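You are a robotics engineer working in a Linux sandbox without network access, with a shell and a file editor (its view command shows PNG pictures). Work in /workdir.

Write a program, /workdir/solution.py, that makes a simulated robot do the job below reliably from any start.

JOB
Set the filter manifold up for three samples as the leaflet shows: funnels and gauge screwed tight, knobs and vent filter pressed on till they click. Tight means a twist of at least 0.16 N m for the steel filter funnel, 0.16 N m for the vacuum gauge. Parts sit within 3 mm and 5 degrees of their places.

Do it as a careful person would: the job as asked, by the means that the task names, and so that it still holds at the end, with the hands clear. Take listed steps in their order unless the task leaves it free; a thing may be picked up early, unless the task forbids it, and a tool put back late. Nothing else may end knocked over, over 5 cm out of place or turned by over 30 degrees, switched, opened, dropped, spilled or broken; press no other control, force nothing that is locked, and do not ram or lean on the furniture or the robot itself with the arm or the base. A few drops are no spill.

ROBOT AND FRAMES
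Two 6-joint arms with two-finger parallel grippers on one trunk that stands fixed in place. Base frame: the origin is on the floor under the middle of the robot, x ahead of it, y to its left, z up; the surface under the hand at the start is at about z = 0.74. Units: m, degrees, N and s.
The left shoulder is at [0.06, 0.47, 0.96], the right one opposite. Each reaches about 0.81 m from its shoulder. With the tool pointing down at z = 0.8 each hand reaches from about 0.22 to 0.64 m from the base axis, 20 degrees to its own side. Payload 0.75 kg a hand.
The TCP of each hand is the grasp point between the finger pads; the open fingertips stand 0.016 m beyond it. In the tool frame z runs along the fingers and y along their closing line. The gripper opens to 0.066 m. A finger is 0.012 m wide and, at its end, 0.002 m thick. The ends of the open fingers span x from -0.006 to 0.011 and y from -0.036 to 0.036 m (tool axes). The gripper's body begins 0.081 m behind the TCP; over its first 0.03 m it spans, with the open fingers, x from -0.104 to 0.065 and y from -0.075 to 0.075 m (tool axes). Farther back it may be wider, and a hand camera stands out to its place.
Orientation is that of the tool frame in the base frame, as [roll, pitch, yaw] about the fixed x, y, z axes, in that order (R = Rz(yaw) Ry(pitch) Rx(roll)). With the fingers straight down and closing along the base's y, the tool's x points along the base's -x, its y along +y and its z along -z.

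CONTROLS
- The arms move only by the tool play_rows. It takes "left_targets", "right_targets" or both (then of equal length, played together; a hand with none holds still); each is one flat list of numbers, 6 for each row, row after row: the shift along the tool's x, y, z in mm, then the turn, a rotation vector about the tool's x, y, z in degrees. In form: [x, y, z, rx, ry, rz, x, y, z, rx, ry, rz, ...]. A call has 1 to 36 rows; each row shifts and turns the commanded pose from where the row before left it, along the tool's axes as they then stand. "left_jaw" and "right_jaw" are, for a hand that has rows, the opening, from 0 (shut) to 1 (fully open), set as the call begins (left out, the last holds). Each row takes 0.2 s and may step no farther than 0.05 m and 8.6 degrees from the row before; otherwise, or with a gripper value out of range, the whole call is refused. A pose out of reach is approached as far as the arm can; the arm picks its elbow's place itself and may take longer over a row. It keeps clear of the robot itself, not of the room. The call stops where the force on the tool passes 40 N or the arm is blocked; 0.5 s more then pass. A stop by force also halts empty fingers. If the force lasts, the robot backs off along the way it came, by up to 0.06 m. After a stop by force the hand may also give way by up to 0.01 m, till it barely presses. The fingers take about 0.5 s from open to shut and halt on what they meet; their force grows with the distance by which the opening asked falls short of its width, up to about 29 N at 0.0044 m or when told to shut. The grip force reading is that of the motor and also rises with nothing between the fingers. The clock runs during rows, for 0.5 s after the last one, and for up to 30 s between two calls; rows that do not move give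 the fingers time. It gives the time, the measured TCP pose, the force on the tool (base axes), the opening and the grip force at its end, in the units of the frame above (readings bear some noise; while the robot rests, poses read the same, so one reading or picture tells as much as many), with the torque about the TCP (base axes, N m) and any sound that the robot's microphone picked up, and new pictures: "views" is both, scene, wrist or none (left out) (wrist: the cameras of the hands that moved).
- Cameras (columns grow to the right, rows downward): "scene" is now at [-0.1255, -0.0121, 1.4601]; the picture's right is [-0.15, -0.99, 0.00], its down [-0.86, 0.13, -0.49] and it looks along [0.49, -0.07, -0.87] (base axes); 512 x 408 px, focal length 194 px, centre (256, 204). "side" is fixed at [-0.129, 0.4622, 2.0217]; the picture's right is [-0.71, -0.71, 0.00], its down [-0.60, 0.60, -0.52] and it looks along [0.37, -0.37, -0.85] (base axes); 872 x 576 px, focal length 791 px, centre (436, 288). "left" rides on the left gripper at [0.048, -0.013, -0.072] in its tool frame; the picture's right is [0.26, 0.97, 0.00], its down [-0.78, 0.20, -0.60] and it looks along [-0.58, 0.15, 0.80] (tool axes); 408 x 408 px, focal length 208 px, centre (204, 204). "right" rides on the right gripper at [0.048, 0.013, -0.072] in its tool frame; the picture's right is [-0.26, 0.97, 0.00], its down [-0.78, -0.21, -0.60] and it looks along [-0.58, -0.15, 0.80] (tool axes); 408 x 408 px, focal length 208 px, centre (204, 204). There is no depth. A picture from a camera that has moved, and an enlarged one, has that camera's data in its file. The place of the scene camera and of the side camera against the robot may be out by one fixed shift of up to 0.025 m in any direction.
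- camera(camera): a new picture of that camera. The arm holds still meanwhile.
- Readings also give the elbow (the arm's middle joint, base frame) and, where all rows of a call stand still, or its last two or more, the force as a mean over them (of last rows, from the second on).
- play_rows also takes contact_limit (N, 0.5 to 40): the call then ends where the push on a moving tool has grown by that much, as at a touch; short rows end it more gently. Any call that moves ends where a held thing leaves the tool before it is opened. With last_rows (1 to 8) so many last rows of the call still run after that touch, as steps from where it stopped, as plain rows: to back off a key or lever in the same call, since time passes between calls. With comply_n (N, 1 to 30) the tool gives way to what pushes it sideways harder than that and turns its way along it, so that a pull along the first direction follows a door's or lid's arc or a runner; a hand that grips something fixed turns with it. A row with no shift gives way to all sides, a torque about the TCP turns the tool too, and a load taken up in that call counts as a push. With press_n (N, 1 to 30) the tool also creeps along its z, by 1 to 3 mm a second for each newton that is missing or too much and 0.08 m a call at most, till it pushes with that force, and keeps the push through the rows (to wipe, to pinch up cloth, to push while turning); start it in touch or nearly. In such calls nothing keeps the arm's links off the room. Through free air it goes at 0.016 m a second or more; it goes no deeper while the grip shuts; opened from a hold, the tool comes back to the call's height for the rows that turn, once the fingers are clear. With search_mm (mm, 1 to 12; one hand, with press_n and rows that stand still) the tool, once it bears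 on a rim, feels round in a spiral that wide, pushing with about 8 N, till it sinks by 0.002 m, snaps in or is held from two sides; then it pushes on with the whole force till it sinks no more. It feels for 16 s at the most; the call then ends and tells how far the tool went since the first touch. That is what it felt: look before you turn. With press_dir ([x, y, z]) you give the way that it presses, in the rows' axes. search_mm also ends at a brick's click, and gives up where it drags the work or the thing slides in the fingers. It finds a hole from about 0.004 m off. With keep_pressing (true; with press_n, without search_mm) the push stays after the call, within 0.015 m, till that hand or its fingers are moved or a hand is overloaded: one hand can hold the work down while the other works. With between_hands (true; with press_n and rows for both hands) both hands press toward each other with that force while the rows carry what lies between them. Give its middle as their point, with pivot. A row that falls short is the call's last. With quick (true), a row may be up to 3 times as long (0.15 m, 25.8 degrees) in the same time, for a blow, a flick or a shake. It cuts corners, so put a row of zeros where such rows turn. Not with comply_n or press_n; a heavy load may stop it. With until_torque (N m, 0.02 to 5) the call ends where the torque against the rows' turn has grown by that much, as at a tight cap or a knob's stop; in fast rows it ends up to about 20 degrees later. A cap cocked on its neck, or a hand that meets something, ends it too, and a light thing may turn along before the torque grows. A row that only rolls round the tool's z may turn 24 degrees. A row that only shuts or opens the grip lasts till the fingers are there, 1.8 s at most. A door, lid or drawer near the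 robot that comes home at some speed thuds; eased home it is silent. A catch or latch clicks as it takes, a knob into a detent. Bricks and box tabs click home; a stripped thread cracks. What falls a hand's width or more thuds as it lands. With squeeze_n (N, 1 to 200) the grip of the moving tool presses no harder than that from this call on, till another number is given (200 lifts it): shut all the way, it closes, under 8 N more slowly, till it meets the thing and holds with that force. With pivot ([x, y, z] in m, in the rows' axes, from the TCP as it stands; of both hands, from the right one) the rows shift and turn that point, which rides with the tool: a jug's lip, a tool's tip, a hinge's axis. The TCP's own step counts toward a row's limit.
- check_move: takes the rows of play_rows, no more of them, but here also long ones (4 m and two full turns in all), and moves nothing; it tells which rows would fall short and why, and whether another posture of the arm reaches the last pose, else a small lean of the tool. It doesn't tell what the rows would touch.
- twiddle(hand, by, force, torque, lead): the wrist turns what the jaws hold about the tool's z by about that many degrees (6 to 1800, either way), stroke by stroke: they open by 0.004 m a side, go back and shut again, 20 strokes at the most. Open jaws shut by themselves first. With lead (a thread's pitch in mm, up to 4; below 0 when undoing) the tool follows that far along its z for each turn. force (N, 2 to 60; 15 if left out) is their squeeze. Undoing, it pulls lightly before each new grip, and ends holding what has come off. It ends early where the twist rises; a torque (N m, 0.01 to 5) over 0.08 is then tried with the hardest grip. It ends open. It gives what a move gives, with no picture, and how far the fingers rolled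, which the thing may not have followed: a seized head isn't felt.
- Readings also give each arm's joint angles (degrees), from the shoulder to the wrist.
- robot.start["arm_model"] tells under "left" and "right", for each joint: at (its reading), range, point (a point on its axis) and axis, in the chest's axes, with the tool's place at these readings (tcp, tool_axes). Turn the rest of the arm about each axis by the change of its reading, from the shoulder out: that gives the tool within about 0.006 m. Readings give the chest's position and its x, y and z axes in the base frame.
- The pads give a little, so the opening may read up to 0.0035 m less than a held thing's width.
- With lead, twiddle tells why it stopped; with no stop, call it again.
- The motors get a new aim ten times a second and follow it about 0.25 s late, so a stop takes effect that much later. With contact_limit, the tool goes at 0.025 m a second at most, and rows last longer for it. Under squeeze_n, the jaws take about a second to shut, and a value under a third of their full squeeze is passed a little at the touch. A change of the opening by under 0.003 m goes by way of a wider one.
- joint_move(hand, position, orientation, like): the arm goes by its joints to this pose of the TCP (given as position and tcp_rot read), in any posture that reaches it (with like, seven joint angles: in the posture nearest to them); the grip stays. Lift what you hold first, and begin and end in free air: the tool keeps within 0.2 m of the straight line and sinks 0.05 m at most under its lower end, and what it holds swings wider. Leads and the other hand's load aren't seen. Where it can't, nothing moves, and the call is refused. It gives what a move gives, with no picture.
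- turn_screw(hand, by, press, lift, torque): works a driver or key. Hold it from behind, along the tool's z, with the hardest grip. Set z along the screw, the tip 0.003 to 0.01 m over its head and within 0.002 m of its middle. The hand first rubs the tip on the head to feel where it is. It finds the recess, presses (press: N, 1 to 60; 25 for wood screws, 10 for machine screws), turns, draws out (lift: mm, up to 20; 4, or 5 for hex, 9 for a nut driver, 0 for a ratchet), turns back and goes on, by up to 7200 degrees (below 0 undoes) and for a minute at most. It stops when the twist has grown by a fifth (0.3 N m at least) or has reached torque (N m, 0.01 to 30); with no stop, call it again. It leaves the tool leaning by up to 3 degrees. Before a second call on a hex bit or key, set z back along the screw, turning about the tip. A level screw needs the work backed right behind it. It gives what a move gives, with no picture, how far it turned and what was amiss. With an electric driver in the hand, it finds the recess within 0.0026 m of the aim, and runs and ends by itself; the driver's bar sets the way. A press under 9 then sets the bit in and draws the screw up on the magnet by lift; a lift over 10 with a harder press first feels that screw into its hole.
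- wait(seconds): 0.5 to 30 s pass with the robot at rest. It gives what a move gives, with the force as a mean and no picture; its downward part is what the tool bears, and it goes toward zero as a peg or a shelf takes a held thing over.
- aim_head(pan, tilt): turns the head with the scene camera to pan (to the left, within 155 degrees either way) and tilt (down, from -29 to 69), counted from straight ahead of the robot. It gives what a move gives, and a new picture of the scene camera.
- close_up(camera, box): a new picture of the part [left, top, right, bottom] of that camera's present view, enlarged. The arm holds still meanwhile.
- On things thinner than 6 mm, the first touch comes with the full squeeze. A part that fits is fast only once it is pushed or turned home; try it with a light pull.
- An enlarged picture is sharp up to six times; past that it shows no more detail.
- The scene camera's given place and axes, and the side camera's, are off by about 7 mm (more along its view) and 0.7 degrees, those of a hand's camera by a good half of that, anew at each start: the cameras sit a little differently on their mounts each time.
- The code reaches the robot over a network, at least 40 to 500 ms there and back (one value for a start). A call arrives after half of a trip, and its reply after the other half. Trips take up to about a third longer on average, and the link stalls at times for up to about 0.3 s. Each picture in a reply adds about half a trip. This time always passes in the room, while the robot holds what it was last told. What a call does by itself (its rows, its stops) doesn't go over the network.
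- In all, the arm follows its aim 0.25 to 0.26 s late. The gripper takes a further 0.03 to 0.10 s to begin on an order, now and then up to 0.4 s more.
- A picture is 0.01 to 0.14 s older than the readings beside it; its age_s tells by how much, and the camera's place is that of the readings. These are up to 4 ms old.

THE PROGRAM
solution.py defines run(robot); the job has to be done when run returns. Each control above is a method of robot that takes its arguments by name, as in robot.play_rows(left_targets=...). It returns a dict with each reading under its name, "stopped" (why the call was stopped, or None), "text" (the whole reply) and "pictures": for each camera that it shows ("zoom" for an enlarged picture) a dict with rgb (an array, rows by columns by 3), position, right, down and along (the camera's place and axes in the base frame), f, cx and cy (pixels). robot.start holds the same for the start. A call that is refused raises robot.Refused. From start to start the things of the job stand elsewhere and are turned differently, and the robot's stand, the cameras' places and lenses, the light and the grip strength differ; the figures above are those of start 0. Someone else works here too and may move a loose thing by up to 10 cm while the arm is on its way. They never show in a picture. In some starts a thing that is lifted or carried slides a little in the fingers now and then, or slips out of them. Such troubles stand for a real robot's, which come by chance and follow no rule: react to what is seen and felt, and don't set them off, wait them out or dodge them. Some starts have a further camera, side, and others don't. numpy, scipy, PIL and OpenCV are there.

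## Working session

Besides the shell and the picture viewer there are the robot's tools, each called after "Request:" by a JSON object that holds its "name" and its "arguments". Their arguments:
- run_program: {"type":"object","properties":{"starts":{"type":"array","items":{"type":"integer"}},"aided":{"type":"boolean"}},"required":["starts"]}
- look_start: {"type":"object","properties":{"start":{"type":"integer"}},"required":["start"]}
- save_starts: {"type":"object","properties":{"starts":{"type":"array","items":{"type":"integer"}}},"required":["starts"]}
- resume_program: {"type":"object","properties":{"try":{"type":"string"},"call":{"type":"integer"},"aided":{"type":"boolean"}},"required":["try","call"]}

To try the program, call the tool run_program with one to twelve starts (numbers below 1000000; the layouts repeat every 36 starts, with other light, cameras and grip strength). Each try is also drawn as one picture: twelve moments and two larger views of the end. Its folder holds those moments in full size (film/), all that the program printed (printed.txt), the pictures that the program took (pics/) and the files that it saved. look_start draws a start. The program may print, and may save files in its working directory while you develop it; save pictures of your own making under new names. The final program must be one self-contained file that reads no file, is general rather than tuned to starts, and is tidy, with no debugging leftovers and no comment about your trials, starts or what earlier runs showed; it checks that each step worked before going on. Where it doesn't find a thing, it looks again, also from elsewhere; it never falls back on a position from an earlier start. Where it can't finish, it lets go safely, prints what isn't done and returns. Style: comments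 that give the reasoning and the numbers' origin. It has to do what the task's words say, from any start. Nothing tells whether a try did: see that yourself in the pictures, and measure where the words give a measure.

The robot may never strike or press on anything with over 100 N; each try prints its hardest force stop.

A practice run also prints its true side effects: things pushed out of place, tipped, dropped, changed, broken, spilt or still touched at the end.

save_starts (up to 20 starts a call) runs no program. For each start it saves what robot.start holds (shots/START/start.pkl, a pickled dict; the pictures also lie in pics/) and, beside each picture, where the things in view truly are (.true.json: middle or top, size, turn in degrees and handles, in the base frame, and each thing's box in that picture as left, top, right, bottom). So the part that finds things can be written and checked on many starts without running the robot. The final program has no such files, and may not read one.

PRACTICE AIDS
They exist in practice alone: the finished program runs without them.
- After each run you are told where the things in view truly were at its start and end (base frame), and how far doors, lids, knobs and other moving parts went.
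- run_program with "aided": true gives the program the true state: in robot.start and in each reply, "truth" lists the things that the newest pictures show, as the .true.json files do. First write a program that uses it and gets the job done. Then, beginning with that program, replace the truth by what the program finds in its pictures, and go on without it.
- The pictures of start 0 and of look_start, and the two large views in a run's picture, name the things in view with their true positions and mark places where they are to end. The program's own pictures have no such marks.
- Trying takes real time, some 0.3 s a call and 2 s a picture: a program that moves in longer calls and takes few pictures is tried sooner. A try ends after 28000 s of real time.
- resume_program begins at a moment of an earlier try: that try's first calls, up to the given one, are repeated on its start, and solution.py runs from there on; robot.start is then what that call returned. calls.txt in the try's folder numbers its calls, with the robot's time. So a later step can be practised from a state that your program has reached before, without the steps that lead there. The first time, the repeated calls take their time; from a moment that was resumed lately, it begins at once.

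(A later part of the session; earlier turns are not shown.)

```bash
cd /workdir && cat src/20_shapes.py src/30_vision.py
```

```text
# --------------------------------------------------------------------------
# Shapes: what their edges look like from a point, and what they hide
# --------------------------------------------------------------------------

class Turned:
    """A turned body. Its profile and its further circles (bores, steps) are
    lists of (radius, height) in mm; the profile runs from bottom to top."""

    def __init__(self, profile, circles=(), at=(0, 0, 0), axis=Z, ends=True):
        self.profile = np.array(profile) * MM
        self.circles = np.array((list(profile) if ends else []) + list(circles)) * MM
        self.frame = pose(np.array(at) * MM, swing(Z, axis))
        self.walls = [(a, b) for a, b in zip(self.profile, self.profile[1:]) if b[1] > a[1]]

    def edges(self, eye, gap):
        """Points on the circles and the two flanks, with their directions."""
        eye = apply(inv(self.frame), eye)
        points, ways = [], []
        for r, z in self.circles:
            a = np.linspace(0, 2 * np.pi, max(10, int(2 * np.pi * r / gap)), endpoint=False)
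            points.append(np.c_[r * np.cos(a), r * np.sin(a), z + 0 * a])
            ways.append(np.c_[-np.sin(a), np.cos(a), 0 * a])
        for (r0, z0), (r1, z1) in self.walls:
            graze = (r0 + (r1 - r0) * (eye[2] - z0) / (z1 - z0)) / (norm(eye[:2]) + 1e-9)
            if abs(graze) < 0.95:
                for side in (-1, 1):
                    a = np.arctan2(eye[1], eye[0]) + side * np.arccos(graze)
                    out = np.array([np.cos(a), np.sin(a), 0])
                    p, w = along_line(out * r0 + Z * z0, out * r1 + Z * z1, gap)
                    points.append(p)
                    ways.append(w)
        if not points:
            return np.zeros((0, 3)), np.zeros((0, 3))
        return apply(self.frame, np.vstack(points)), np.vstack(ways) @ self.frame[:3, :3].T

    def hides(self, eye, points, margin):
        """Which sight lines pass through the body, grown by the margin."""
        back = inv(self.frame)
        eye = apply(back, eye)
        d = apply(back, points) - eye
        dz = np.where(abs(d[:, 2]) < 1e-9, 1e-9, d[:, 2])
        hidden = np.zeros(len(d), bool)
        bottom, top = self.profile[0, 1], self.profile[-1, 1]
        for (r0, z0), (r1, z1) in self.walls:
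            low = z0 - (margin if z0 == bottom else -0.05 * MM)
            high = z1 + (margin if z1 == top else -0.05 * MM)
            ta, tb = (low - eye[2]) / dz, (high - eye[2]) / dz
            t0, t1 = np.maximum(np.minimum(ta, tb), 0), np.minimum(np.maximum(ta, tb), 1)
            slope = (r1 - r0) / (z1 - z0)
            r = r0 + margin + slope * (eye[2] - z0)
            # Inside the wall's cone, a t^2 + 2 b t + c is below zero.
            a = d[:, 0] ** 2 + d[:, 1] ** 2 - (slope * dz) ** 2
            b = d[:, :2] @ eye[:2] - r * slope * dz
            c = eye[:2] @ eye[:2] - r * r
            for t in (t0, t1, np.clip(-b / np.maximum(a, 1e-12), t0, t1)):
                hidden |= (t0 < t1) & (a * t * t + 2 * b * t + c < 0)
        return hidden


class Block:
    """The convex hull of some corners (mm); lines names the pairs of corners
    whose edges show well."""

    def __init__(self, corners, lines=()):
        self.corners = np.array(corners) * MM
        self.lines = lines
        self.faces = np.unique(ConvexHull(self.corners).equations.round(6), axis=0)

    def edges(self, eye, gap):
        parts = [along_line(self.corners[i], self.corners[j], gap) for i, j in self.lines]
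        parts.append((np.zeros((0, 3)), np.zeros((0, 3))))
        return np.vstack([p for p, _ in parts]), np.vstack([w for _, w in parts])

    def hides(self, eye, points, margin):
        outside = self.faces[:, :3] @ eye + self.faces[:, 3] - margin
        rate = (points - eye) @ self.faces[:, :3].T
        t = -outside / np.where(abs(rate) < 1e-12, 1e-12, rate)
        return np.where(rate < 0, t, 0).max(1, initial=0) < np.where(rate >= 0, t, 1).min(1, initial=1)


def along_line(a, b, gap):
    n = int(norm(b - a) / gap)
    t = (np.arange(n)[:, None] + 0.5) / max(n, 1)
    return a + t * (b - a), np.tile(unit(b - a), (n, 1))


def hidden_by(things, eye, points, margin):
    """things is a list of (shape, pose); a shape is a list of bodies."""
    hidden = np.zeros(len(points), bool)
    for shape, T in things:
        back = inv(T)
        own_eye, own = apply(back, eye), apply(back, points)
        for body in shape:
            hidden |= body.hides(own_eye, own, margin)
    return hidden


def visible_edges(things, eye, gap):
    points, ways = [], []
    for shape, T in things:
        for body in shape:
            p, w = body.edges(apply(inv(T), eye), gap)
            points.append(apply(T, p))
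            ways.append(w @ T[:3, :3].T)
    points, ways = np.vstack(points), np.vstack(ways)
    # Shrunk a little, so that no body hides its own outline.
    seen = ~hidden_by(things, eye, points, -0.15 * MM)
    return points[seen], ways[seen]


# --------------------------------------------------------------------------
# Fitting shapes to the edges in a picture
# --------------------------------------------------------------------------

# Bounds on red less green and on blue less green, both over the brightness, and
# on the brightness: wide enough for shade, glare and a colour cast.
COLOURS = {
    "yellow": ((-0.12, -1, 70), (0.3, -0.13, 255)),
    "red": ((0.3, -0.2, 60), (1, 0.15, 255)),
    "green": ((-1, -1, 40), (-0.2, -0.1, 255)),
    "white": ((-0.1, -0.12, 150), (0.1, 0.1, 255)),
    "grey": ((-0.1, -0.1, 80), (0.1, 0.09, 235)),
    "black": ((-0.2, -0.12, 0), (0.15, 0.18, 105)),
    "steel": ((-0.3, -0.12, 85), (0.1, 0.19, 255)),
    "table": ((-0.3, 0.17, 45), (-0.02, 0.5, 255)),
}


class View:
    """A picture with its pinhole model and its colour gradients."""

    def __init__(self, picture):
        self.rgb = np.asarray(picture["rgb"])
        self.f = picture["f"]
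        # Pixel centres lie half a pixel inside the corner that cx, cy count from.
        self.centre = np.array([picture["cx"], picture["cy"]]) - 0.5
        self.size = np.array(self.rgb.shape[1::-1])
        axes = np.c_[picture["right"], picture["down"], picture["along"]]
        self.told = pose(picture["position"], Rotation.from_matrix(axes).as_matrix())
        # The square root gives edges in the shade as much say as those in the glare.
        tone = cv2.GaussianBlur(np.sqrt(self.rgb.astype(np.float32) + 10), (0, 0), 0.8)
        self.gx = cv2.Scharr(tone, cv2.CV_32F, 1, 0) / 32
        self.gy = cv2.Scharr(tone, cv2.CV_32F, 0, 1) / 32
        self.power = (self.gx ** 2 + self.gy ** 2).sum(2)
        # Most pixels are on no edge, so the median gradient is the grain.
        self.faint = max(0.2, 2.5 * float(np.sqrt(np.median(self.power))))

    @cached_property
    def colours(self):
        r, g, b = cv2.split(cv2.GaussianBlur(self.rgb.astype(np.float32), (0, 0), 0.7))
        bright = np.maximum(r, np.maximum(g, b)).clip(0, 255)
        shade = np.dstack([(r - g) / (bright + 20), (b - g) / (bright + 20), bright])
        found = {name: cv2.inRange(shade, *bounds) / np.float32(255) for name, bounds in COLOURS.items()}
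        # A dark spot in the yellow is a knob's bore, which tells its underside from its top.
        found["yellow"] *= bright > 0.85 * cv2.morphologyEx(bright, cv2.MORPH_CLOSE, np.ones((11, 11)))
        return found | {"not " + name: 1 - found[name] for name in ("table", "green")}

    def project(self, points):
        return points[..., :2] / np.maximum(points[..., 2:], 1e-3) * self.f + self.centre

    def ray(self, pixel):
        return np.r_[(np.asarray(pixel) - self.centre) / self.f, 1]

    def shows(self, pixels, border=2):
        return np.all((pixels > border) & (pixels < self.size - 1 - border), axis=-1)

    def trace(self, T, points, ways):
        """Pixels of edge points at the pose T, and the edges' normals there."""
        at = self.project(apply(T, points))
        way = unit(self.project(apply(T, points + ways * 1e-4)) - at)
        return at, np.c_[-way[:, 1], way[:, 0]]

    def edge_offsets(self, at, normals, reach):
        """How far along each normal the likeliest edge lies; nan for none."""
        steps = np.arange(-reach - 1, reach + 1.01, 0.5)
        grid = at[:, None] + normals[:, None] * steps[:, None]
        gx, gy = sample(self.gx, grid), sample(self.gy, grid)
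        nx, ny = normals[:, 0, None, None], normals[:, 1, None, None]
        across = norm(gx * nx + gy * ny, axis=2)
        along = norm(gy * nx - gx * ny, axis=2)[:, 2:-2]
        mid = across[:, 2:-2]
        peak = ((mid >= across[:, 1:-3]) & (mid > across[:, 3:-1])
                & (mid > self.faint) & (along < 0.6 * mid))
        worth = peak * mid / (mid + 2 * self.faint) * np.exp(-(steps[2:-2] / reach) ** 2)
        i, k = np.arange(len(at)), worth.argmax(1) + 2
        a, b, c = across[i, k - 2], across[i, k], across[i, k + 2]
        fine = np.clip(0.5 * (c - a) / np.maximum(2 * b - a - c, 1e-6), -0.5, 0.5)
        return np.where(peak.any(1), steps[k] + fine, np.nan)

    @cached_property
    def field(self):
        """Edge directions as doubled angles, so that dark-to-light and
        light-to-dark count alike: polished steel shows both."""
        scale = 1 / (self.power + (2 * self.faint) ** 2)
        field = np.dstack([(self.gx ** 2 - self.gy ** 2).sum(2) * scale,
                           2 * (self.gx * self.gy).sum(2) * scale])
        # Less its surroundings: the broad sheen along a tube is no edge.
        return cv2.GaussianBlur(field, (0, 0), 1.2) - 0.8 * cv2.GaussianBlur(field, (0, 0), 5)

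    def shift_scores(self, at, normals, reach):
        """How well the points lie on like edges, for each shift within reach."""
        pad = cv2.split(cv2.copyMakeBorder(self.field, *[reach] * 4, cv2.BORDER_CONSTANT))
        n = 2 * reach + 1
        score = np.zeros((n, n), np.float32)
        inside = self.shows(at)
        for (u, v), (x, y) in zip(np.rint(at[inside]).astype(int), normals[inside].tolist()):
            score += pad[0][v:v + n, u:u + n] * (x * x - y * y)
            score += pad[1][v:v + n, u:u + n] * (2 * x * y)
        return score / len(at)


def sample(image, pixels):
    return cv2.remap(image, pixels.astype(np.float32), None, cv2.INTER_LINEAR,
                     borderMode=cv2.BORDER_REPLICATE)


def peaks(score, apart, count):
    """The highest local maxima, as ((column, row), value)."""
    rows, cols = np.nonzero(score == cv2.dilate(score, np.ones((2 * apart + 1,) * 2, np.uint8)))
    order = np.argsort(-score[rows, cols])[:count]
    return [(np.array([cols[i], rows[i]]), float(score[rows[i], cols[i]])) for i in order]


# T: the things' frame in the camera's; cov: its covariance in the things'
# frame; share: the part of their visible edges that was found; count: how many
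# edge points that is; surprise: deviations between the guess and the fit.
Fit = namedtuple("Fit", "T cov share count surprise")


def outline(view, things, T, screens=(), pixels=3.0):
    """Edge points of the things that the view should show, pixels apart.
    screens are other things, posed in the camera's frame, that may be in the way."""
    eye = inv(T)[:3, 3]
    near = min(norm(apply(P, body.frame[:3, 3]) - eye) if isinstance(body, Turned)
               else norm(apply(P, body.corners[0]) - eye)
               for shape, P in things for body in shape)
    points, ways = visible_edges(things, eye, max(0.5 * MM, pixels * near / view.f))
    ahead = apply(T, points)
    keep = (ahead[:, 2] > 0.015) & view.shows(view.project(ahead))
    keep[keep] = ~hidden_by(screens, np.zeros(3), ahead[keep], 1.2 * MM)
    return points[keep], ways[keep]


def refine(view, points, ways, T, guess, cov, reaches):
    """Gauss-Newton on the distances to the nearest edges, held by the guess."""
    hold = np.linalg.inv(cov)
    # Neighbouring points err alike, so that a whole outline is worth about 40
    # independent readings of 0.35 px.
    worth = min(1.0, 40 / len(points)) / 0.35 ** 2
    for reach in reaches:
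        at, normals = view.trace(T, points, ways)
        miss = view.edge_offsets(at, normals, reach)
        found = np.isfinite(miss)
        miss, p, n = miss[found], points[found], normals[found]
        c = apply(T, p)
        push = np.c_[n, -(n * c[:, :2]).sum(1) / c[:, 2]] * (view.f / c[:, 2:]) @ T[:3, :3]
        J = np.c_[push, np.cross(p, push)]
        off = to_step(inv(guess) @ T)
        step = np.zeros(6)
        for _ in range(4):
            w = worth / (1 + ((miss - J @ step) / (0.4 * reach)) ** 2) ** 2
            info = hold + J.T @ (J * w[:, None])
            step = np.linalg.solve(info, J.T @ (w * miss) - hold @ off)
        T = T @ to_pose(step)
    count = int((abs(miss - J @ step) < 0.8).sum())
    off = to_step(inv(guess) @ T)
    return Fit(T, np.linalg.inv(info), count / len(points), count, np.sqrt(off @ hold @ off))


def fit(view, things, guess, cov, screens=(), tries=0):
    """The pose near the guess at which the things' edges lie on the picture's.
    With tries, so many poses drawn from the covariance are slid over the picture
    first, and the best of them compete."""
    nothing = Fit(guess, cov, 0.0, 0, 0.0)
    points, ways = outline(view, things, guess, screens, 5.0)
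    if len(points) < 8:
        return nothing
    starts = [guess]
    if tries:
        middle = points.mean(0)
        at = view.project(apply(guess, middle))
        J = np.array([view.project(apply(guess @ to_pose(e * 1e-5), middle)) - at
                      for e in np.eye(6)]).T / 1e-5
        scatter = J @ cov @ J.T
        reach = int(np.clip(3 * np.sqrt(scatter.diagonal().max()), 6, 60))
        # A shift in the picture is made by the step that the covariance finds cheapest.
        gain = cov @ J.T @ np.linalg.inv(scatter)
        draws = np.random.default_rng(0).standard_normal((tries, 6)) @ np.linalg.cholesky(cov).T
        draws[0] = 0
        slid = []
        for step in draws - draws @ (gain @ J).T:
            score = view.shift_scores(*view.trace(guess @ to_pose(step), points, ways), reach)
            slid += [(value, guess @ to_pose(step + gain @ (spot - reach)))
                     for spot, value in peaks(score, 4, 2)]
        starts += [T for _, T in sorted(slid, key=lambda s: -s[0])[:2 + tries // 6]]
    rough = [refine(view, points, ways, T, guess, cov, (6, 5, 4, 3, 2.5)) for T in starts]
    best = max(rough, key=lambda r: r.share - 0.002 * r.surprise ** 2)
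    points, ways = outline(view, things, best.T, screens)
    if len(points) < 8:
        return nothing
    return refine(view, points, ways, best.T, guess, cov, (4, 3, 2.5, 2, 2))
```

```bash
cd /workdir && cat src/40_things.py src/45_finding.py
```

```text
# --------------------------------------------------------------------------
# The things of the job. Sizes (mm) are measured on their outlines.
# --------------------------------------------------------------------------

TABLE = 0.74
SHOULDER = np.array([0.06, 0.47, 0.96])  # the left one


class Kind:
    """A kind of part, with its origin in the middle of its underside.
    tip: how high the fingertips stand when they hold it; width: the grip there.
    band: the height at which the fingers hold it when they come from the side.
    paint: rings (radius, height, colour) by which it is told from the others.
    sure: the score from which a sighting of it standing leaves no doubt.
    falls: the tilts at which it may lie once it has fallen; a flat part leans on a neighbour."""

    def __init__(self, name, profile, circles, tip, width, band, paint, sure=0.38, falls=(15, 30, 50), fixing="laid", turns=0):
        self.name, self.tip, self.width, self.band = name, tip * MM, width * MM, band * MM
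        self.paint, self.sure, self.falls, self.fixing, self.turns = paint, sure, falls, fixing, turns
        self.shape = [Turned(profile, circles)]
        self.radius, self.height = np.max(profile, 0) * MM
        self.middle, self.extent = Z * self.height / 2, np.hypot(self.radius, self.height / 2)

    def resting(self, place, tilt, heading):
        """Its pose with its middle over a place on the table and its top tilted to that heading."""
        R = turn(Z, heading) @ turn(Y, tilt)
        lowest = (self.shape[0].profile @ R[2, ::2]).min()
        return pose((*(place - R @ self.middle)[:2], TABLE - lowest), R)


KNOB = Kind("valve knob", [(11.3, 0), (11.7, 17.5)], [],
            tip=3, width=24, band=9, paint=[(2, 18, "yellow"), (8, 18, "yellow")],
            sure=0.8, falls=(90, 180), fixing="pressed")
GAUGE = Kind("vacuum gauge", [(7, 0), (7, 14), (21.8, 14), (21.8, 29.6), (19.2, 31.2)], [],
             tip=7, width=44, band=21, paint=[(8, 31.2, "white"), (16, 31.2, "white"), (21.8, 25, "black")],
             falls=(52, 90, 180), fixing="screwed", turns=3)
VENT = Kind("vent filter", [(7.6, 0), (7.6, 12), (16, 12), (16, 20), (3.6, 20), (3.6, 28)], [],
            tip=7, width=32, band=16, paint=[(7, 20, "white"), (13, 20, "white")],
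            falls=(57, 90, 147), fixing="pressed")
SUPPORT = Kind("filter support", [(22, 0), (22, 9), (18, 9), (18, 12), (16.75, 13)], [],
               tip=1.5, width=44, band=5, paint=[(5, 13, "grey"), (14, 13, "grey"), (20.3, 10, "not green")])
HOLDER = Kind("membrane holder", [(22, 0), (22, 11)], [(18.6, 11)],
              tip=2.5, width=44, band=6, paint=[(20.3, 11, "green"), (9, 11, "white")])
RING = Kind("seal ring", [(17.5, 0), (17.5, 3.9), (22, 3.9), (22, 11)], [(13.7, 11)],
            tip=5, width=44, band=8, paint=[(16, 11, "red"), (20, 11, "red")])
FUNNEL = Kind("funnel", [(28.5, 0), (28.5, 17.3), (28.3, 38.2), (22.4, 43.7), (28, 79), (28, 92)], [(25.1, 92)],
              tip=68, width=56, band=28, paint=[(16, 92, "black"), (28.5, 8, "black")],
              falls=(90,), fixing="screwed", turns=2)
LID = Kind("funnel lid", [(22, 0), (22, 5), (28, 5), (28, 8.3), (7.35, 10.4), (8.3, 24.5), (7.1, 26)], [],
           tip=13, width=16, band=19, paint=[(4, 26, "black"), (17, 9.5, "steel")])
KINDS = (KNOB, GAUGE, VENT, SUPPORT, HOLDER, RING, FUNNEL, LID)

# The manifold's origin is on the table under its middle station; its valves
# point to -x and its hose nipple to -y.
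NEAR_EDGE = -0.235  # of the table (m)
STATIONS = (95, 0, -95)
DISC_TOP, VALVE_X, VALVE_TOP, PORT_Y, PORT_TOP = 66, -56, 40, 163, 58


def manifold_shape():
    shape = [Turned([(15, -187), (15, 187)], at=(0, 0, 30), axis=Y, ends=False)]
    for y in STATIONS:
        disc = [(23.7, -15.5), (23.7, 0), (7, 0)]
        shape += [Turned(disc + [(7, 4.1), (6, 5.1)], disc + [(3.8, 5.1)], (0, y, DISC_TOP), ends=False),
                  Turned([(11, -24), (11, 0), (4, 0), (4, 8.6)], at=(VALVE_X, y, VALVE_TOP)),
                  Turned([(5.6, VALVE_X), (5.6, 0)], at=(0, y, 31.5), axis=X, ends=False)]
    foot = [(-68, 4), (-68, 15.4), (-22, 51.5), (22, 51.5), (68, 15.4), (68, 4)]
    lines = [(k + i, k + (i + 1) % 6) for k in (0, 6) for i in range(6)] + [(i, i + 6) for i in range(6)]
    for side, radius, height in ((1, 3.1, 9), (-1, 4, 7)):
        shape += [Turned([(10, -27.5), (10, 0), (radius, 0), (radius, height)], at=(0, side * PORT_Y, PORT_TOP)),
                  Block([(x, side * y, z) for y in (187, 202.4) for x, z in foot], lines)]
    return shape


MANIFOLD = manifold_shape()


def fingers(opening):
    """The two wedge-shaped fingers in the tool frame, each with its wider root."""
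    wedge = [(9.14, 0, 16.25), (-0.91, 0, 16), (8.86, 2.17, 16.25), (-25.96, 6.8, -55),
             (20.46, 25.52, -40), (20.09, 5.36, -40), (-25.96, 20, -55)]
    root = [(x, y, z) for y in (6.5, 28) for x, z in ((20, -40), (27, -48), (27, -56), (-26, -56))]
    out = Y * (opening / MM / 2 + 0.23)
    return [Block((corners + out) * (1, side, 1), lines) for side in (1, -1)
            for corners, lines in ((wedge, [(0, 1), (1, 3), (2, 4), (0, 5)]), (root, []))]


# --------------------------------------------------------------------------
# Finding things on the table, in any camera's picture
# --------------------------------------------------------------------------

def sliding(mm, degrees=0.01):
    """Covariance of a thing that stands level at a known height."""
    return spread(np.array([mm, mm, 0.3]), np.array([0.1, 0.1, degrees]))


def lying(kind, T, mm):
    """Covariance of a fallen part, whose tilt and heading are in doubt as well."""
    return spread(np.array([mm, mm, 1]), 4, pose(kind.middle, T[:3, :3].T))


def circle(radius, height, count=24):
    a = np.linspace(0, 2 * np.pi, count, endpoint=False)
    return np.c_[radius * np.cos(a), radius * np.sin(a), np.full(count, height)]


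def on_table(view, camera, pixel):
    way = camera[:3, :3] @ view.ray(pixel)
    return camera[:3, 3] + way * (TABLE - camera[2, 3]) / min(way[2], -0.2)


def paint_share(view, kind, T, screens):
    """How much of its least well matched colour a part at T shows; None if it is hidden."""
    shares = []
    for radius, height, colour in kind.paint:
        points = circle(radius * MM, height * MM)
        points = apply(T, points[~hidden_by([(kind.shape, HERE)], inv(T)[:3, 3], points, -0.3 * MM)])
        at = view.project(points)
        at = at[view.shows(at) & ~hidden_by(screens, np.zeros(3), points, MM)]
        if len(at) >= 6:
            shares.append(sample(view.colours[colour], at[None]).mean())
        elif not shares:
            return None
    return min(shares)


def likely_places(view, camera, around, rings, count=5):
    """Where the table, seen from above, has these rings of colour with blue so far around."""
    cell = 2.5 * MM
    corners = np.array([on_table(view, camera, view.size * (u, v)) for u in (0, 1) for v in (0, 1)])
    low, high = np.maximum(corners.min(0)[:2], (0.1, -1.0)), np.minimum(corners.max(0)[:2], (0.8, 0.6))
    if np.any(high - low < 0.05):
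        return []
    grid = np.dstack(np.meshgrid(*[np.arange(a, b, cell) for a, b in zip(low, high)], TABLE))

    def share(radius, height, colour):
        at = view.project(apply(inv(camera), grid + Z * height))
        n = int(radius / cell) + 1
        kernel = np.maximum(1 - abs(np.hypot(*np.mgrid[-n:n + 1, -n:n + 1]) - radius / cell), 0)
        return cv2.filter2D(sample(view.colours[colour], at) * view.shows(at), -1, kernel / kernel.sum())

    score = np.sqrt(share(around + 8 * MM, 0, "table").clip(0))
    for radius, height, colour in rings:
        # Of a ring on the side wall, less than half is ever in sight.
        most = 0.4 if radius * MM >= around else 1
        score *= np.minimum(share(radius * MM, height * MM, colour) / most, 1)
    return [grid[row, col] for (col, row), value in peaks(score, 5, count) if value > 0.06]


Sighting = namedtuple("Sighting", "score kind pose view camera")


def outline_score(view, kind, f, screens):
    """How well a fit's edges match; a part that is half hidden can't score in full.
    Nor can a likeness in the leaflet or off the table, which has little blue around it."""
    whole = len(visible_edges([(kind.shape, HERE)], inv(f.T)[:3, 3], 3 * norm(f.T[:3, 3]) / view.f)[0])
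    middle = apply(f.T, kind.middle)
    halo = apply(pose(middle, swing(Z, unit(middle))), circle(kind.extent + 4 * MM, 0))
    at = view.project(halo)
    open_view = view.shows(at) & ~hidden_by(screens, np.zeros(3), 2 * halo, MM)
    blue = (sample(view.colours["table"], at[None]) * open_view).sum() / max(open_view.sum(), 1)
    return np.sqrt(f.share * f.count / whole) * min(1, blue / 0.6)


def standing(view, camera, kinds, known):
    """All that may be a part of these kinds standing on the table.
    known: the things, with their poses, whose places are known already."""
    screens = [(shape, inv(camera) @ T) for shape, T in known]
    for kind in kinds:
        for place in likely_places(view, camera, kind.radius, kind.paint):
            guess = inv(camera) @ pose(place)
            if paint_share(view, kind, guess, screens):
                f = fit(view, [(kind.shape, HERE)], guess, sliding(4), screens, tries=1)
                score = outline_score(view, kind, f, screens) * np.sqrt(paint_share(view, kind, f.T, screens) or 0)
                yield Sighting(score, kind, levelled(camera @ f.T, TABLE), view, camera)


def covered(view, screens):
    """A picture that is 1 where the screens are, and 0 elsewhere."""
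    u, v = np.meshgrid(*[np.arange(1.5, size, 4) for size in view.size])
    rays = np.c_[(np.c_[u.ravel(), v.ravel()] - view.centre) / view.f, np.ones(u.size)]
    return cv2.resize(np.float32(hidden_by(screens, np.zeros(3), 2 * rays, 3 * MM)).reshape(u.shape), view.size)


def match_blot(view, camera, kind, T, reach, ground):
    """Slides a part at T over the table till it covers none of the ground and some
    of its own colour, and has ground just around it: (how well, pose)."""
    eye, profile = apply(inv(T), camera[:3, 3]), kind.shape[0].profile
    skin = np.vstack([circle(r, z, 12) for r, z in profile]) - kind.middle
    inside, outside = kind.middle + 0.8 * skin, kind.middle + 1.25 * skin
    outside = outside[~hidden_by([(kind.shape, HERE)], eye, 2 * outside - eye, MM)]
    steps = np.linspace(-reach, reach, 15 if reach else 1)
    shifts = np.array(list(product(steps, steps, [0])))
    inside, outside = [view.project(apply(inv(camera), apply(T, points) + shifts[:, None])) for points in (inside, outside)]
    own = np.minimum(5 * sample(view.colours[kind.paint[-1][2]], inside).mean(1), 1)
    score = own * (1 - sample(ground, inside).mean(1)) * sample(ground, outside).mean(1)
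    return score.max(), pose(shifts[score >= score.max() - 0.01].mean(0)) @ T


def fallen(view, camera, kinds, known):
    """The same for parts that lie tipped over. Each blot that is on the table, in
    reach and no known thing is tried in all the ways in which they can lie."""
    screens = [(shape, inv(camera) @ T) for shape, T in known]
    taken = covered(view, screens)
    ground = np.maximum(view.colours["table"], taken)
    for kind in kinds:
        size = min(kind.radius, kind.height / 2) / MM
        blot = [(0.3 * size, size, "not table"), (0.8 * size, size, "not table")]
        for place in likely_places(view, camera, kind.extent, blot, 60):
            at = view.project(apply(inv(camera), place + Z * size * MM))
            off_table = apply(inv(known[0][1]), place)[0] < NEAR_EDGE - 0.02
            if sample(taken, at[None, None]) or off_table or norm(abs(place) - SHOULDER) > 0.78:
                continue
            rough = [match_blot(view, camera, kind, kind.resting(place, tilt, heading), 0.8 * kind.extent, ground)
                     for tilt in kind.falls for heading in range(0, 360, 15 if tilt < 180 else 360)]
            least = max(0.3, 0.8 * max(match for match, _ in rough))
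            for T in (T for match, T in rough if match > least):
                f = fit(view, [(kind.shape, HERE)], inv(camera) @ T, lying(kind, T, 4), screens, tries=5)
                # Steel mirrors the blue, so that even a true match may be no better than 0.6.
                match, _ = match_blot(view, camera, kind, camera @ f.T, 0, ground)
                score = 0.95 * outline_score(view, kind, f, screens) * np.sqrt(min(1, match / 0.6))
                yield Sighting(score, kind, camera @ f.T, view, camera)


def best_sightings(found, wanted, known):
    """Takes the best of the sightings that don't contradict one another;
    wanted tells how many of each kind."""
    taken = []
    for s in sorted(found, key=lambda s: -s.score):
        # A part in plain sight scores 0.5 or more, a chance likeness seldom 0.3.
        if s.score < 0.3 or sum(t.kind is s.kind for t in taken) >= wanted[s.kind]:
            continue
        others = known + [(t.kind.shape, t.pose) for t in taken]
        screens = [(shape, inv(s.camera) @ T) for shape, T in others]
        middles = [T[:3, 3] for _, T in known] + [apply(t.pose, t.kind.middle) for t in taken]
        apart = norm((middles - apply(s.pose, s.kind.middle))[:, :2], axis=1).min() > s.kind.radius + 0.008
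        if apart and (lean(s.pose) > 1 or paint_share(s.view, s.kind, inv(s.camera) @ s.pose, screens)):
            taken.append(s)
    return taken


def find_manifold(views, assembly):
    """The manifold's pose and the scene camera's, corrected so that the manifold
    stands level on the table; None if no picture shows it."""
    rough = []
    for view in views:
        for u, v in product((0.3, 0.5, 0.7), (0.15, 0.38, 0.62, 0.85)):
            middle = view.size * (u, v)
            guess = inv(view.told) @ pose(on_table(view, view.told, middle))
            points, ways = outline(view, assembly, guess, pixels=10)
            for yaw in range(-12, 13, 3):
                score = view.shift_scores(*view.trace(guess @ pose(rotation=turn(Z, yaw)), points, ways), 60)
                (spot, value), = peaks(score, 4, 1)
                place = on_table(view, view.told, middle + spot - 60)
                rough.append((value * len(points), view, pose(place, turn(Z, yaw))))
    fits = []
    for _, view, T in sorted(rough, key=lambda r: -r[0])[:5]:
        guess = inv(view.told) @ T
        cov = spread(15, 0.7, inv(guess)) + sliding(15, 2)
        fits.append(fit(view, assembly, guess, cov, tries=40))
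    best = max(fits, key=lambda f: f.count * f.share)
    if best.share < 0.55:
        return None
    level = levelled(views[0].told @ best.T, TABLE)
    return level, level @ inv(best.T)
```

```bash
cd /workdir && cat src/50_arm.py src/60_bench.py
```

```text
# --------------------------------------------------------------------------
# The arms
# --------------------------------------------------------------------------

# From robot.start["arm_model"]. Joints: base turn, shoulder, elbow, forearm
# roll, wrist bend, tool roll. Poses here count from the shoulder.
UPPER_ARM, FOREARM, HAND = np.array([0.05955, 0, 0.3]), 0.3, 0.1997
JOINT_RANGE = np.array([(-120, -100, 27, -80, 14, -165), (120, 69.3, 172, 80, 122, 165)])
DOWN = np.diag([-1.0, 1, -1])
FLANGE = turn(Y, -90) @ DOWN


def forward(q):
    R = turn(Z, q[0]) @ turn(Y, q[1])
    elbow = R @ UPPER_ARM
    R = R @ turn(Y, q[2] - 90)
    wrist = elbow + R[:, 0] * FOREARM
    R = R @ turn(X, q[3]) @ turn(Y, q[4]) @ turn(X, q[5])
    return pose(wrist + R[:, 0] * HAND, R @ FLANGE)


def inverse(T):
    """The elbow-up joints for a pose. Out of reach, the arm comes out stretched,
    which is beyond JOINT_RANGE."""
    wrist = T[:3, 3] - HAND * T[:3, 2]
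    a, d = norm(UPPER_ARM), norm(wrist)
    base, rise, crook, upper, lower = np.degrees([
        np.arctan2(wrist[1], wrist[0]), np.arcsin(wrist[2] / d), np.arcsin(UPPER_ARM[2] / a),
        np.arccos(min(1, (a * a + d * d - FOREARM ** 2) / (2 * a * d))),
        np.arccos(min(1, (FOREARM ** 2 + d * d - a * a) / (2 * FOREARM * d)))])
    shoulder, slope = crook - rise - upper, lower - rise
    R = (turn(Z, base) @ turn(Y, slope)).T @ T[:3, :3] @ FLANGE.T
    hand = np.degrees([np.arctan2(R[1, 0], -R[2, 0]), np.arccos(R[0, 0].clip(-1, 1)), np.arctan2(R[0, 1], R[0, 2])])
    return np.r_[base, shoulder, slope + 90 - shoulder, hand]


def in_range(q):
    return bool(np.all((q >= JOINT_RANGE[0]) & (q <= JOINT_RANGE[1])))


def row_length(a, b):
    """The step between two postures, as a share of what a row may hold (50 mm, 0.15 rad)."""
    step = to_step(inv(forward(a)) @ forward(b))
    return max(norm(step[:3]) / 0.05, norm(step[3:]) / 0.15)


def row_ends(length):
    """The shares of a way, so many full rows long, at which its rows end. They
    start gently and die away, so that no joint coasts beyond where it is led."""
    left, step = [0.0], 0.012
    while left[-1] < length or len(left) < 2:
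        left.append(left[-1] + step)
        step = min(2.2 * step, 1, max(0.2, 0.55 * (length - left[-1])))
    return 1 - np.array(left[-2::-1]) / left[-1]


class Arm:
    """One arm: where its tool truly is, and how to get it to a true pose."""

    # What the joints' offsets leave unexplained; it changes with the posture.
    SLACK = spread(1.0, 0.25)

    def __init__(self, robot, side):
        self.robot, self.side = robot, side
        self.sign = 1 if side == "left" else -1
        self.shoulder = SHOULDER * (1, self.sign, 1)
        self.mount = pose((0.0483, -self.sign * 0.0128, -0.072),
                          turn(Z, self.sign * 165.18) @ turn(Y, 36.64) @ turn(Z, -90))
        # A Kalman filter learns from the hand camera how the readings err: the
        # shoulder's shift against the scene camera's frame (m), an offset for
        # each joint (degrees), and the slack.
        self.errors = np.zeros(15)
        self.cov = block_diag(np.diag(np.square([0.018, 0.018, 0.005, 0.8, 1, 1, 3, 3, 3])), self.SLACK)
        # What moves have taught about sag and play, beyond the usual values.
        self.more_sag, self.more_play = np.zeros(6), np.zeros(6)
        self.load = None  # the part in the fingers,
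        self.held = None  # its pose in the tool frame,
        self.grip = None  # and the grip by which it was taken
        self.q, self.last_view, self.heard = None, None, ""
        self.note(robot.start)
        self.lose_aim()

    # ---- Readings and what they truly mean

    def note(self, reply):
        self.reply = reply
        self.heard += str(reply.get("heard", ""))
        rotation = Rotation.from_euler("xyz", reply[self.side + "_tcp_rot"], degrees=True).as_matrix()
        q = inverse(pose(reply[self.side + "_position"] - self.shoulder, rotation))
        if self.q is not None:
            kept = np.exp(-norm(q - self.q) / 60)
            fade = np.r_[np.ones(9), np.full(6, kept)]
            self.errors *= fade
            self.cov *= np.outer(fade, fade)
            self.cov[9:, 9:] += (1 - kept ** 2) * self.SLACK
        self.q = q
        self.opening = reply[self.side + "_grip_width"]

    def true_pose(self, q, errors=None):
        errors = self.errors if errors is None else errors
        return pose(self.shoulder + errors[:3]) @ forward(q + errors[3:9]) @ to_pose(errors[9:])

    def joints(self, T):
        T = pose(-self.shoulder - self.errors[:3]) @ T @ inv(to_pose(self.errors[9:]))
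        return inverse(T) - self.errors[3:9]

    @property
    def tool(self):
        return self.true_pose(self.q)

    @property
    def camera(self):
        return self.tool @ self.mount

    @property
    def twist(self):
        """The torque that resists a clockwise turn, seen from above."""
        return -np.dot(self.reply[self.side + "_ft_torque"], self.tool[:3, 2])

    @property
    def click(self):
        """The last sound of a snap fit: "snap" as it takes, "pop" as it comes loose."""
        return max((word for word in ("snap", "pop") if word in self.heard), key=self.heard.rfind, default=None)

    # ---- Looking

    def view(self):
        self.last_view = View(self.robot.camera(camera=self.side)["pictures"][self.side])
        return self.last_view

    def find_camera(self, views):
        """Finds how the camera sits on the hand, from where it sees the fingers. Their
        long edges also fit from 7 mm too near or too far, so several distances compete."""
        guesses = [self.mount @ pose(Z * back * MM) for back in (-8, 0, 8)]
        fits = [fit(view, [(fingers(self.opening), HERE)], inv(T), spread(4, 0.3, T), tries=120)
                for view, T in product(views, guesses)]
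        best = max(fits, key=lambda f: f.share)
        if best.share < 0.65:
            raise Trouble(f"the {self.side} camera does not show the fingers")
        self.mount = inv(best.T)

    def screens(self, things):
        """The fingers, their load and these things, in the camera's frame."""
        own = [(fingers(self.opening), HERE)] + ([(self.load.kind.shape, self.held)] if self.load else [])
        world = inv(self.camera)
        return [(shape, inv(self.mount) @ T) for shape, T in own] + [(shape, world @ T) for shape, T in things]

    def sway(self, T):
        """How each of the filter's errors seems to move a thing at T."""
        back = inv(self.tool)
        steps = [to_step(back @ self.true_pose(self.q, self.errors + 1e-5 * e)) / 1e-5 for e in np.eye(15)]
        return -carry(inv(back @ T)) @ np.transpose(steps)

    def sight(self, view, things, T, doubt, others, tries):
        """Fits things that are believed at T, give or take the covariance doubt."""
        J = self.sway(T)
        return fit(view, things, inv(self.camera) @ T, J @ self.cov @ J.T + doubt, self.screens(others), tries)

    def learn(self, f, T, doubt):
        """Takes the arm's share of what a sighting showed; gives the things' new pose."""
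        J = self.sway(T)
        before = J @ self.cov @ J.T + doubt
        gain = self.cov @ J.T @ np.linalg.inv(before)
        self.errors = self.errors + gain @ to_step(inv(T) @ self.camera @ f.T)
        self.cov = self.cov - gain @ (before - f.cov) @ gain.T
        self.cov = (self.cov + self.cov.T) / 2
        return self.camera @ f.T

    # ---- Moving

    def sag(self, q):
        """Degrees by which the joints hang beyond their aim; the shoulder's grows with the reach."""
        return self.more_sag + (0, 2.35 * norm(forward(q)[:2, 3]), 0.5, 0, 0, 0)

    def play(self, q):
        """Degrees by which friction stops the joints short of where they would hang."""
        return self.more_play + (0.22, 1.45 * norm(forward(q)[:2, 3]), 0.48, 0.12, 0.15, 0.25)

    def lose_aim(self):
        self.aim, self.aim_known = self.q - self.sag(self.q), False

    def set_aim(self, q):
        """Rows count from the pose last commanded, which no reading tells and a
        stop changes. A joint move to a pose close by makes it known again."""
        T = forward(q)
        like = np.insert(q * (-self.sign, 1, 1, -self.sign, 1, -self.sign), 2, 0)
        self.note(self.robot.joint_move(
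            hand=self.side, position=(T[:3, 3] + self.shoulder).tolist(), like=like.tolist(),
            orientation=Rotation.from_matrix(T[:3, :3]).as_euler("xyz", degrees=True).tolist()))
        self.aim, self.aim_known = q, True

    def rows(self, aims, opening=None, **options):
        """Plays one row to each of these joint aims; tells whether all were played."""
        if opening is not None:
            options[self.side + "_jaw"] = min(1.0, opening / 0.066)
        aims = [q for a, b in zip([self.aim, *aims], aims) for q in np.linspace(a, b, 2 + int(row_length(a, b) / 0.97))[1:]]
        for first in range(0, len(aims), 36):
            some = list(aims[first:first + 36])
            poses = [forward(q) for q in [self.aim] + some]
            steps = np.array([to_step(inv(a) @ b) for a, b in zip(poses, poses[1:])])
            options[self.side + "_targets"] = np.c_[steps[:, :3] / MM, np.degrees(steps[:, 3:])].ravel().tolist()
            self.note(self.robot.play_rows(**options))
            self.aim = some[-1]
            if self.reply["stopped"] or "out of reach" in self.reply["text"]:
                self.lose_aim()
                return False
        return True

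    def leads(self, stops):
        """The aims that lead the joints to these stops, each from ahead by its
        play, after one that takes the play up; and the ways that they last pull."""
        if not self.aim_known:
            self.relax()
        pull, aims = np.zeros(6), []
        for before, q in zip([self.q, *stops], stops):
            pull = np.clip(pull + (q - before) / 0.03, -1, 1)
            if not aims:
                aims.append(before - self.sag(before) + pull * self.play(before))
            aims.append(q - self.sag(q) + pull * self.play(q))
        return aims, pull

    def follow(self, path, free=True, **options):
        """Follows a path of joints. In free air, its miss corrects sag and play."""
        path = np.vstack([self.q, path])
        way = np.cumsum([0] + [row_length(a, b) / 0.75 for a, b in zip(path, path[1:])])
        aims, pull = self.leads(np.transpose([np.interp(row_ends(way[-1]) * way[-1], way, joint) for joint in path.T]))
        if not self.rows(aims, **options):
            raise Trouble(f"the {self.side} hand was stopped: {self.reply['stopped'] or 'out of reach'}")
        if free:
            miss = np.clip(self.q - path[-1], -1, 1)
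            self.more_sag = np.clip(self.more_sag + 0.45 * miss * abs(pull), -2, 2)
            self.more_play = np.clip(self.more_play - 0.12 * miss * pull, -0.12, 0.4)

    def line(self, goal, start=None):
        """The joints along the straight way to a pose."""
        start = self.tool if start is None else start
        step = to_step(inv(start) @ goal)
        count = 1 + int(max(norm(step[:3]) / 0.008, norm(step[3:]) / 0.07))
        return [self.joints(start @ to_pose(step * (i + 1) / count)) for i in range(count)]

    def move(self, goal, **options):
        self.follow(self.line(goal), **options)

    def steer(self, goal, within, **options):
        """Friction makes small moves miss by a millimetre or so; this goes on till
        the miss is within so many mm, sideways and in height, or the tool bears on something."""
        for _ in range(4):
            self.move(goal, **options)
            miss = (self.tool - goal)[:3, 3] / MM
            borne = miss[2] > 0 and self.reply[self.side + "_wrist_force"][2] > 20
            if borne or norm(miss[:2]) < within[0] and abs(miss[2]) < within[1]:
                break

    def press(self, newtons, rows):
        """Pushes straight down, then eases off where the tool has got to."""
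        self.rows([self.aim] * rows, press_n=newtons, press_dir=(-self.tool[2, :3]).tolist())
        self.relax()

    def relax(self):
        self.lose_aim()
        self.set_aim(self.aim)

    def jaws(self, opening, squeeze=200):
        """Still rows cover the gripper's delay and its travel, which is slower under a limit."""
        if not self.aim_known:
            self.relax()
        self.rows([self.aim] * (3 if squeeze == 200 else 5), opening, squeeze_n=squeeze)

    def grips(self, kind):
        """The pads give, so that the opening reads some 1.5 mm under the width."""
        return abs(self.opening + 1.5 * MM - kind.width) < 4 * MM

# --------------------------------------------------------------------------
# What stands where
# --------------------------------------------------------------------------

class Trouble(Exception):
    """A step did not work; it may be tried again."""


class Part:
    def __init__(self, kind, T):
        self.kind, self.pose = kind, T

    @property
    def fallen(self):
        return lean(self.pose) > 10


def bulk(kind, T):
    """Points on the cylinder around a part at T."""
    return apply(T, np.vstack([circle(kind.radius, z, 10) for z in (0, kind.height / 2, kind.height)]))


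# pose: in the manifold's frame; entry: how far above it the part first meets
# what takes it; thread: how far above it the part rests before it is turned.
Seat = namedtuple("Seat", "kind pose entry thread")


def seats(kind, x, ys, z, entry, thread=0):
    return [Seat(kind, pose(np.array([x, y, z]) * MM), entry * MM, thread * MM) for y in ys]


# In the order of the leaflet's steps.
SEATS = (seats(KNOB, VALVE_X, STATIONS, VALVE_TOP, 9.5)
         + seats(GAUGE, 0, [PORT_Y], PORT_TOP, 10, 4) + seats(VENT, 0, [-PORT_Y], PORT_TOP, 8)
         + seats(SUPPORT, 0, STATIONS, DISC_TOP, 5.5)
         + seats(HOLDER, 0, STATIONS, DISC_TOP + 9, 4)
         + seats(RING, 0, STATIONS, DISC_TOP + 16, 4)
         + seats(FUNNEL, 0, STATIONS, DISC_TOP - 8, 35, 6)
         + seats(LID, 0, STATIONS, DISC_TOP + 78, 6))


class Bench:
    """The table's contents, in the frame of the scene camera's first look."""

    def __init__(self, robot):
        self.robot = robot
        self.manifold = self.camera = self.overview = None
        self.loose, self.filled, self.walls = [], [], np.zeros((0, 2))
        self.unchecked = None  # the loose part that is on the next seat already
        self.looks, self.found = [], []  # the pictures of the latest search, and the sightings in them

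    def place(self, seat):
        return self.manifold @ seat.pose

    def assembly(self):
        """The manifold and what is on it, in its own frame."""
        return [(MANIFOLD, HERE)] + [(seat.kind.shape, seat.pose) for seat in self.filled]

    def fixed_things(self):
        return [(shape, self.manifold @ T) for shape, T in self.assembly()]

    def loose_things(self, but=None):
        return [(part.kind.shape, part.pose) for part in self.loose if part is not but]

    def close_up(self, corners):
        at = self.overview.project(apply(inv(self.overview.told), corners))
        box = np.r_[np.maximum(at.min(0), 0), np.minimum(at.max(0), self.overview.size)]
        return View(self.robot.close_up(camera="scene", box=box.astype(int).tolist())["pictures"]["zoom"])

    def close_ups(self):
        """Six close-ups that cover the arms' reach."""
        return [self.close_up(list(product((x, x + 0.3), (y, y + 0.46), (TABLE, TABLE + 0.06))))
                for x in (0.15, 0.45) for y in (0.02, -0.44, -0.9)]

    def locate(self):
        """Finds the manifold, with the head turned anew for each further look."""
        for pan, tilt in ((-15, 55), (-25, 48), (-5, 62)):
            self.overview = View(self.robot.aim_head(pan=pan, tilt=tilt)["pictures"]["scene"])
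            views = self.close_ups()
            if found := find_manifold(views, self.assembly()):
                self.manifold, self.camera = found
                self.scan(views, self.camera)
                self.take_stock()
                self.walls = self.find_walls(views[3:])
                return
        raise Trouble("the manifold is not in sight")

    def follow_manifold(self, views):
        """Finds the manifold anew if these close-ups no longer show it where it stood."""
        fits = [fit(view, self.assembly(), inv(self.camera) @ self.manifold, sliding(3, 1), tries=6) for view in views]
        if max(fits, key=lambda f: f.count).share < 0.5 and (found := find_manifold(views, self.assembly())):
            self.manifold = levelled(self.camera @ inv(found[1]) @ found[0], TABLE)

    def wanted(self):
        """How many parts of each kind should be on the table."""
        return Counter(seat.kind for seat in SEATS[len(self.filled) + bool(self.unchecked):])

    def scan(self, views, camera, in_front=()):
        """Adds what these pictures show standing on the table to the sightings."""
        known = [*self.fixed_things(), *in_front]
        for view in views:
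            self.looks.append((view, camera, known))
            self.found += standing(view, camera, self.wanted(), known)

    def best(self):
        return best_sightings(self.found, self.wanted(), self.fixed_things())

    def take_stock(self):
        """Makes the best sightings the loose parts; tells which are not seen for sure."""
        best = self.best()
        self.loose = [Part(s.kind, s.pose) for s in best] + ([self.unchecked] if self.unchecked else [])
        return self.wanted() - Counter(s.kind for s in best if s.score > s.kind.sure)

    def find_fallen(self):
        """What stands in none of the pictures may lie in one."""
        missing = self.take_stock()
        upright = [(s.kind.shape, s.pose) for s in self.best() if s.score > s.kind.sure]
        for view, camera, known in self.looks if missing else ():
            self.found += fallen(view, camera, missing, known + upright)
        self.take_stock()

    def find_walls(self, views):
        """The outlines, on the table, of the pale things at the back: leaflet, bottles, box."""
        points = [np.zeros((0, 3))]
        for view in views:
            pale = cv2.morphologyEx(np.uint8(view.rgb.min(2) > 150), cv2.MORPH_CLOSE, np.ones((7, 7)))
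            for contour in cv2.findContours(pale, cv2.RETR_EXTERNAL, cv2.CHAIN_APPROX_NONE)[0]:
                if cv2.contourArea(contour) > 800:
                    points.append([on_table(view, self.camera, pixel) for pixel in contour[::8, 0]])
        points = np.vstack(points)
        points = points[(points[:, 0] > self.manifold[0, 3] + 0.12) & (points[:, 0] < 0.92)]
        ours = hidden_by(self.fixed_things() + self.loose_things(), self.camera[:3, 3], points, 6 * MM)
        return np.unique((points[~ours, :2] / 0.01).round(), axis=0) * 0.01

    def posts(self, but=None):
        """All that is in the way, as upright cylinders: x, y, radius, top."""
        own = [(0, y, 16, 46) for y in range(-215, 200, 20)]
        own += [(x, y, 11, top) for y in (-195, 195) for x, top in zip(range(-60, 61, 20), (28, 44, 52, 52, 52, 44, 28))]
        own += [(0, y, 11, PORT_TOP + 10) for y in (-PORT_Y, PORT_Y)]
        own += [post for y in STATIONS for post in ((0, y, 24, DISC_TOP + 3), (VALVE_X, y, 12, VALVE_TOP + 10))]
        own = np.array(own) * MM
        tops, radii = [apply(self.manifold, own[:, [0, 1, 3]])], [own[:, 2]]
        parts = [Part(seat.kind, self.place(seat)) for seat in self.filled]
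        for part in parts + [part for part in self.loose if part is not but]:
            top = bulk(part.kind, part.pose)[:, 2].max()
            for share in (0.2, 0.5, 0.8) if part.fallen else (0.5,):
                tops.append([(*apply(part.pose, Z * share * part.kind.height)[:2], top)])
                radii.append([part.kind.radius])
        tops.append(np.c_[self.walls, np.full(len(self.walls), TABLE + 0.27)])
        radii.append(np.full(len(self.walls), 5 * MM))
        tops = np.vstack(tops)
        return np.c_[tops[:, :2], np.concatenate(radii), tops[:, 2]]
```

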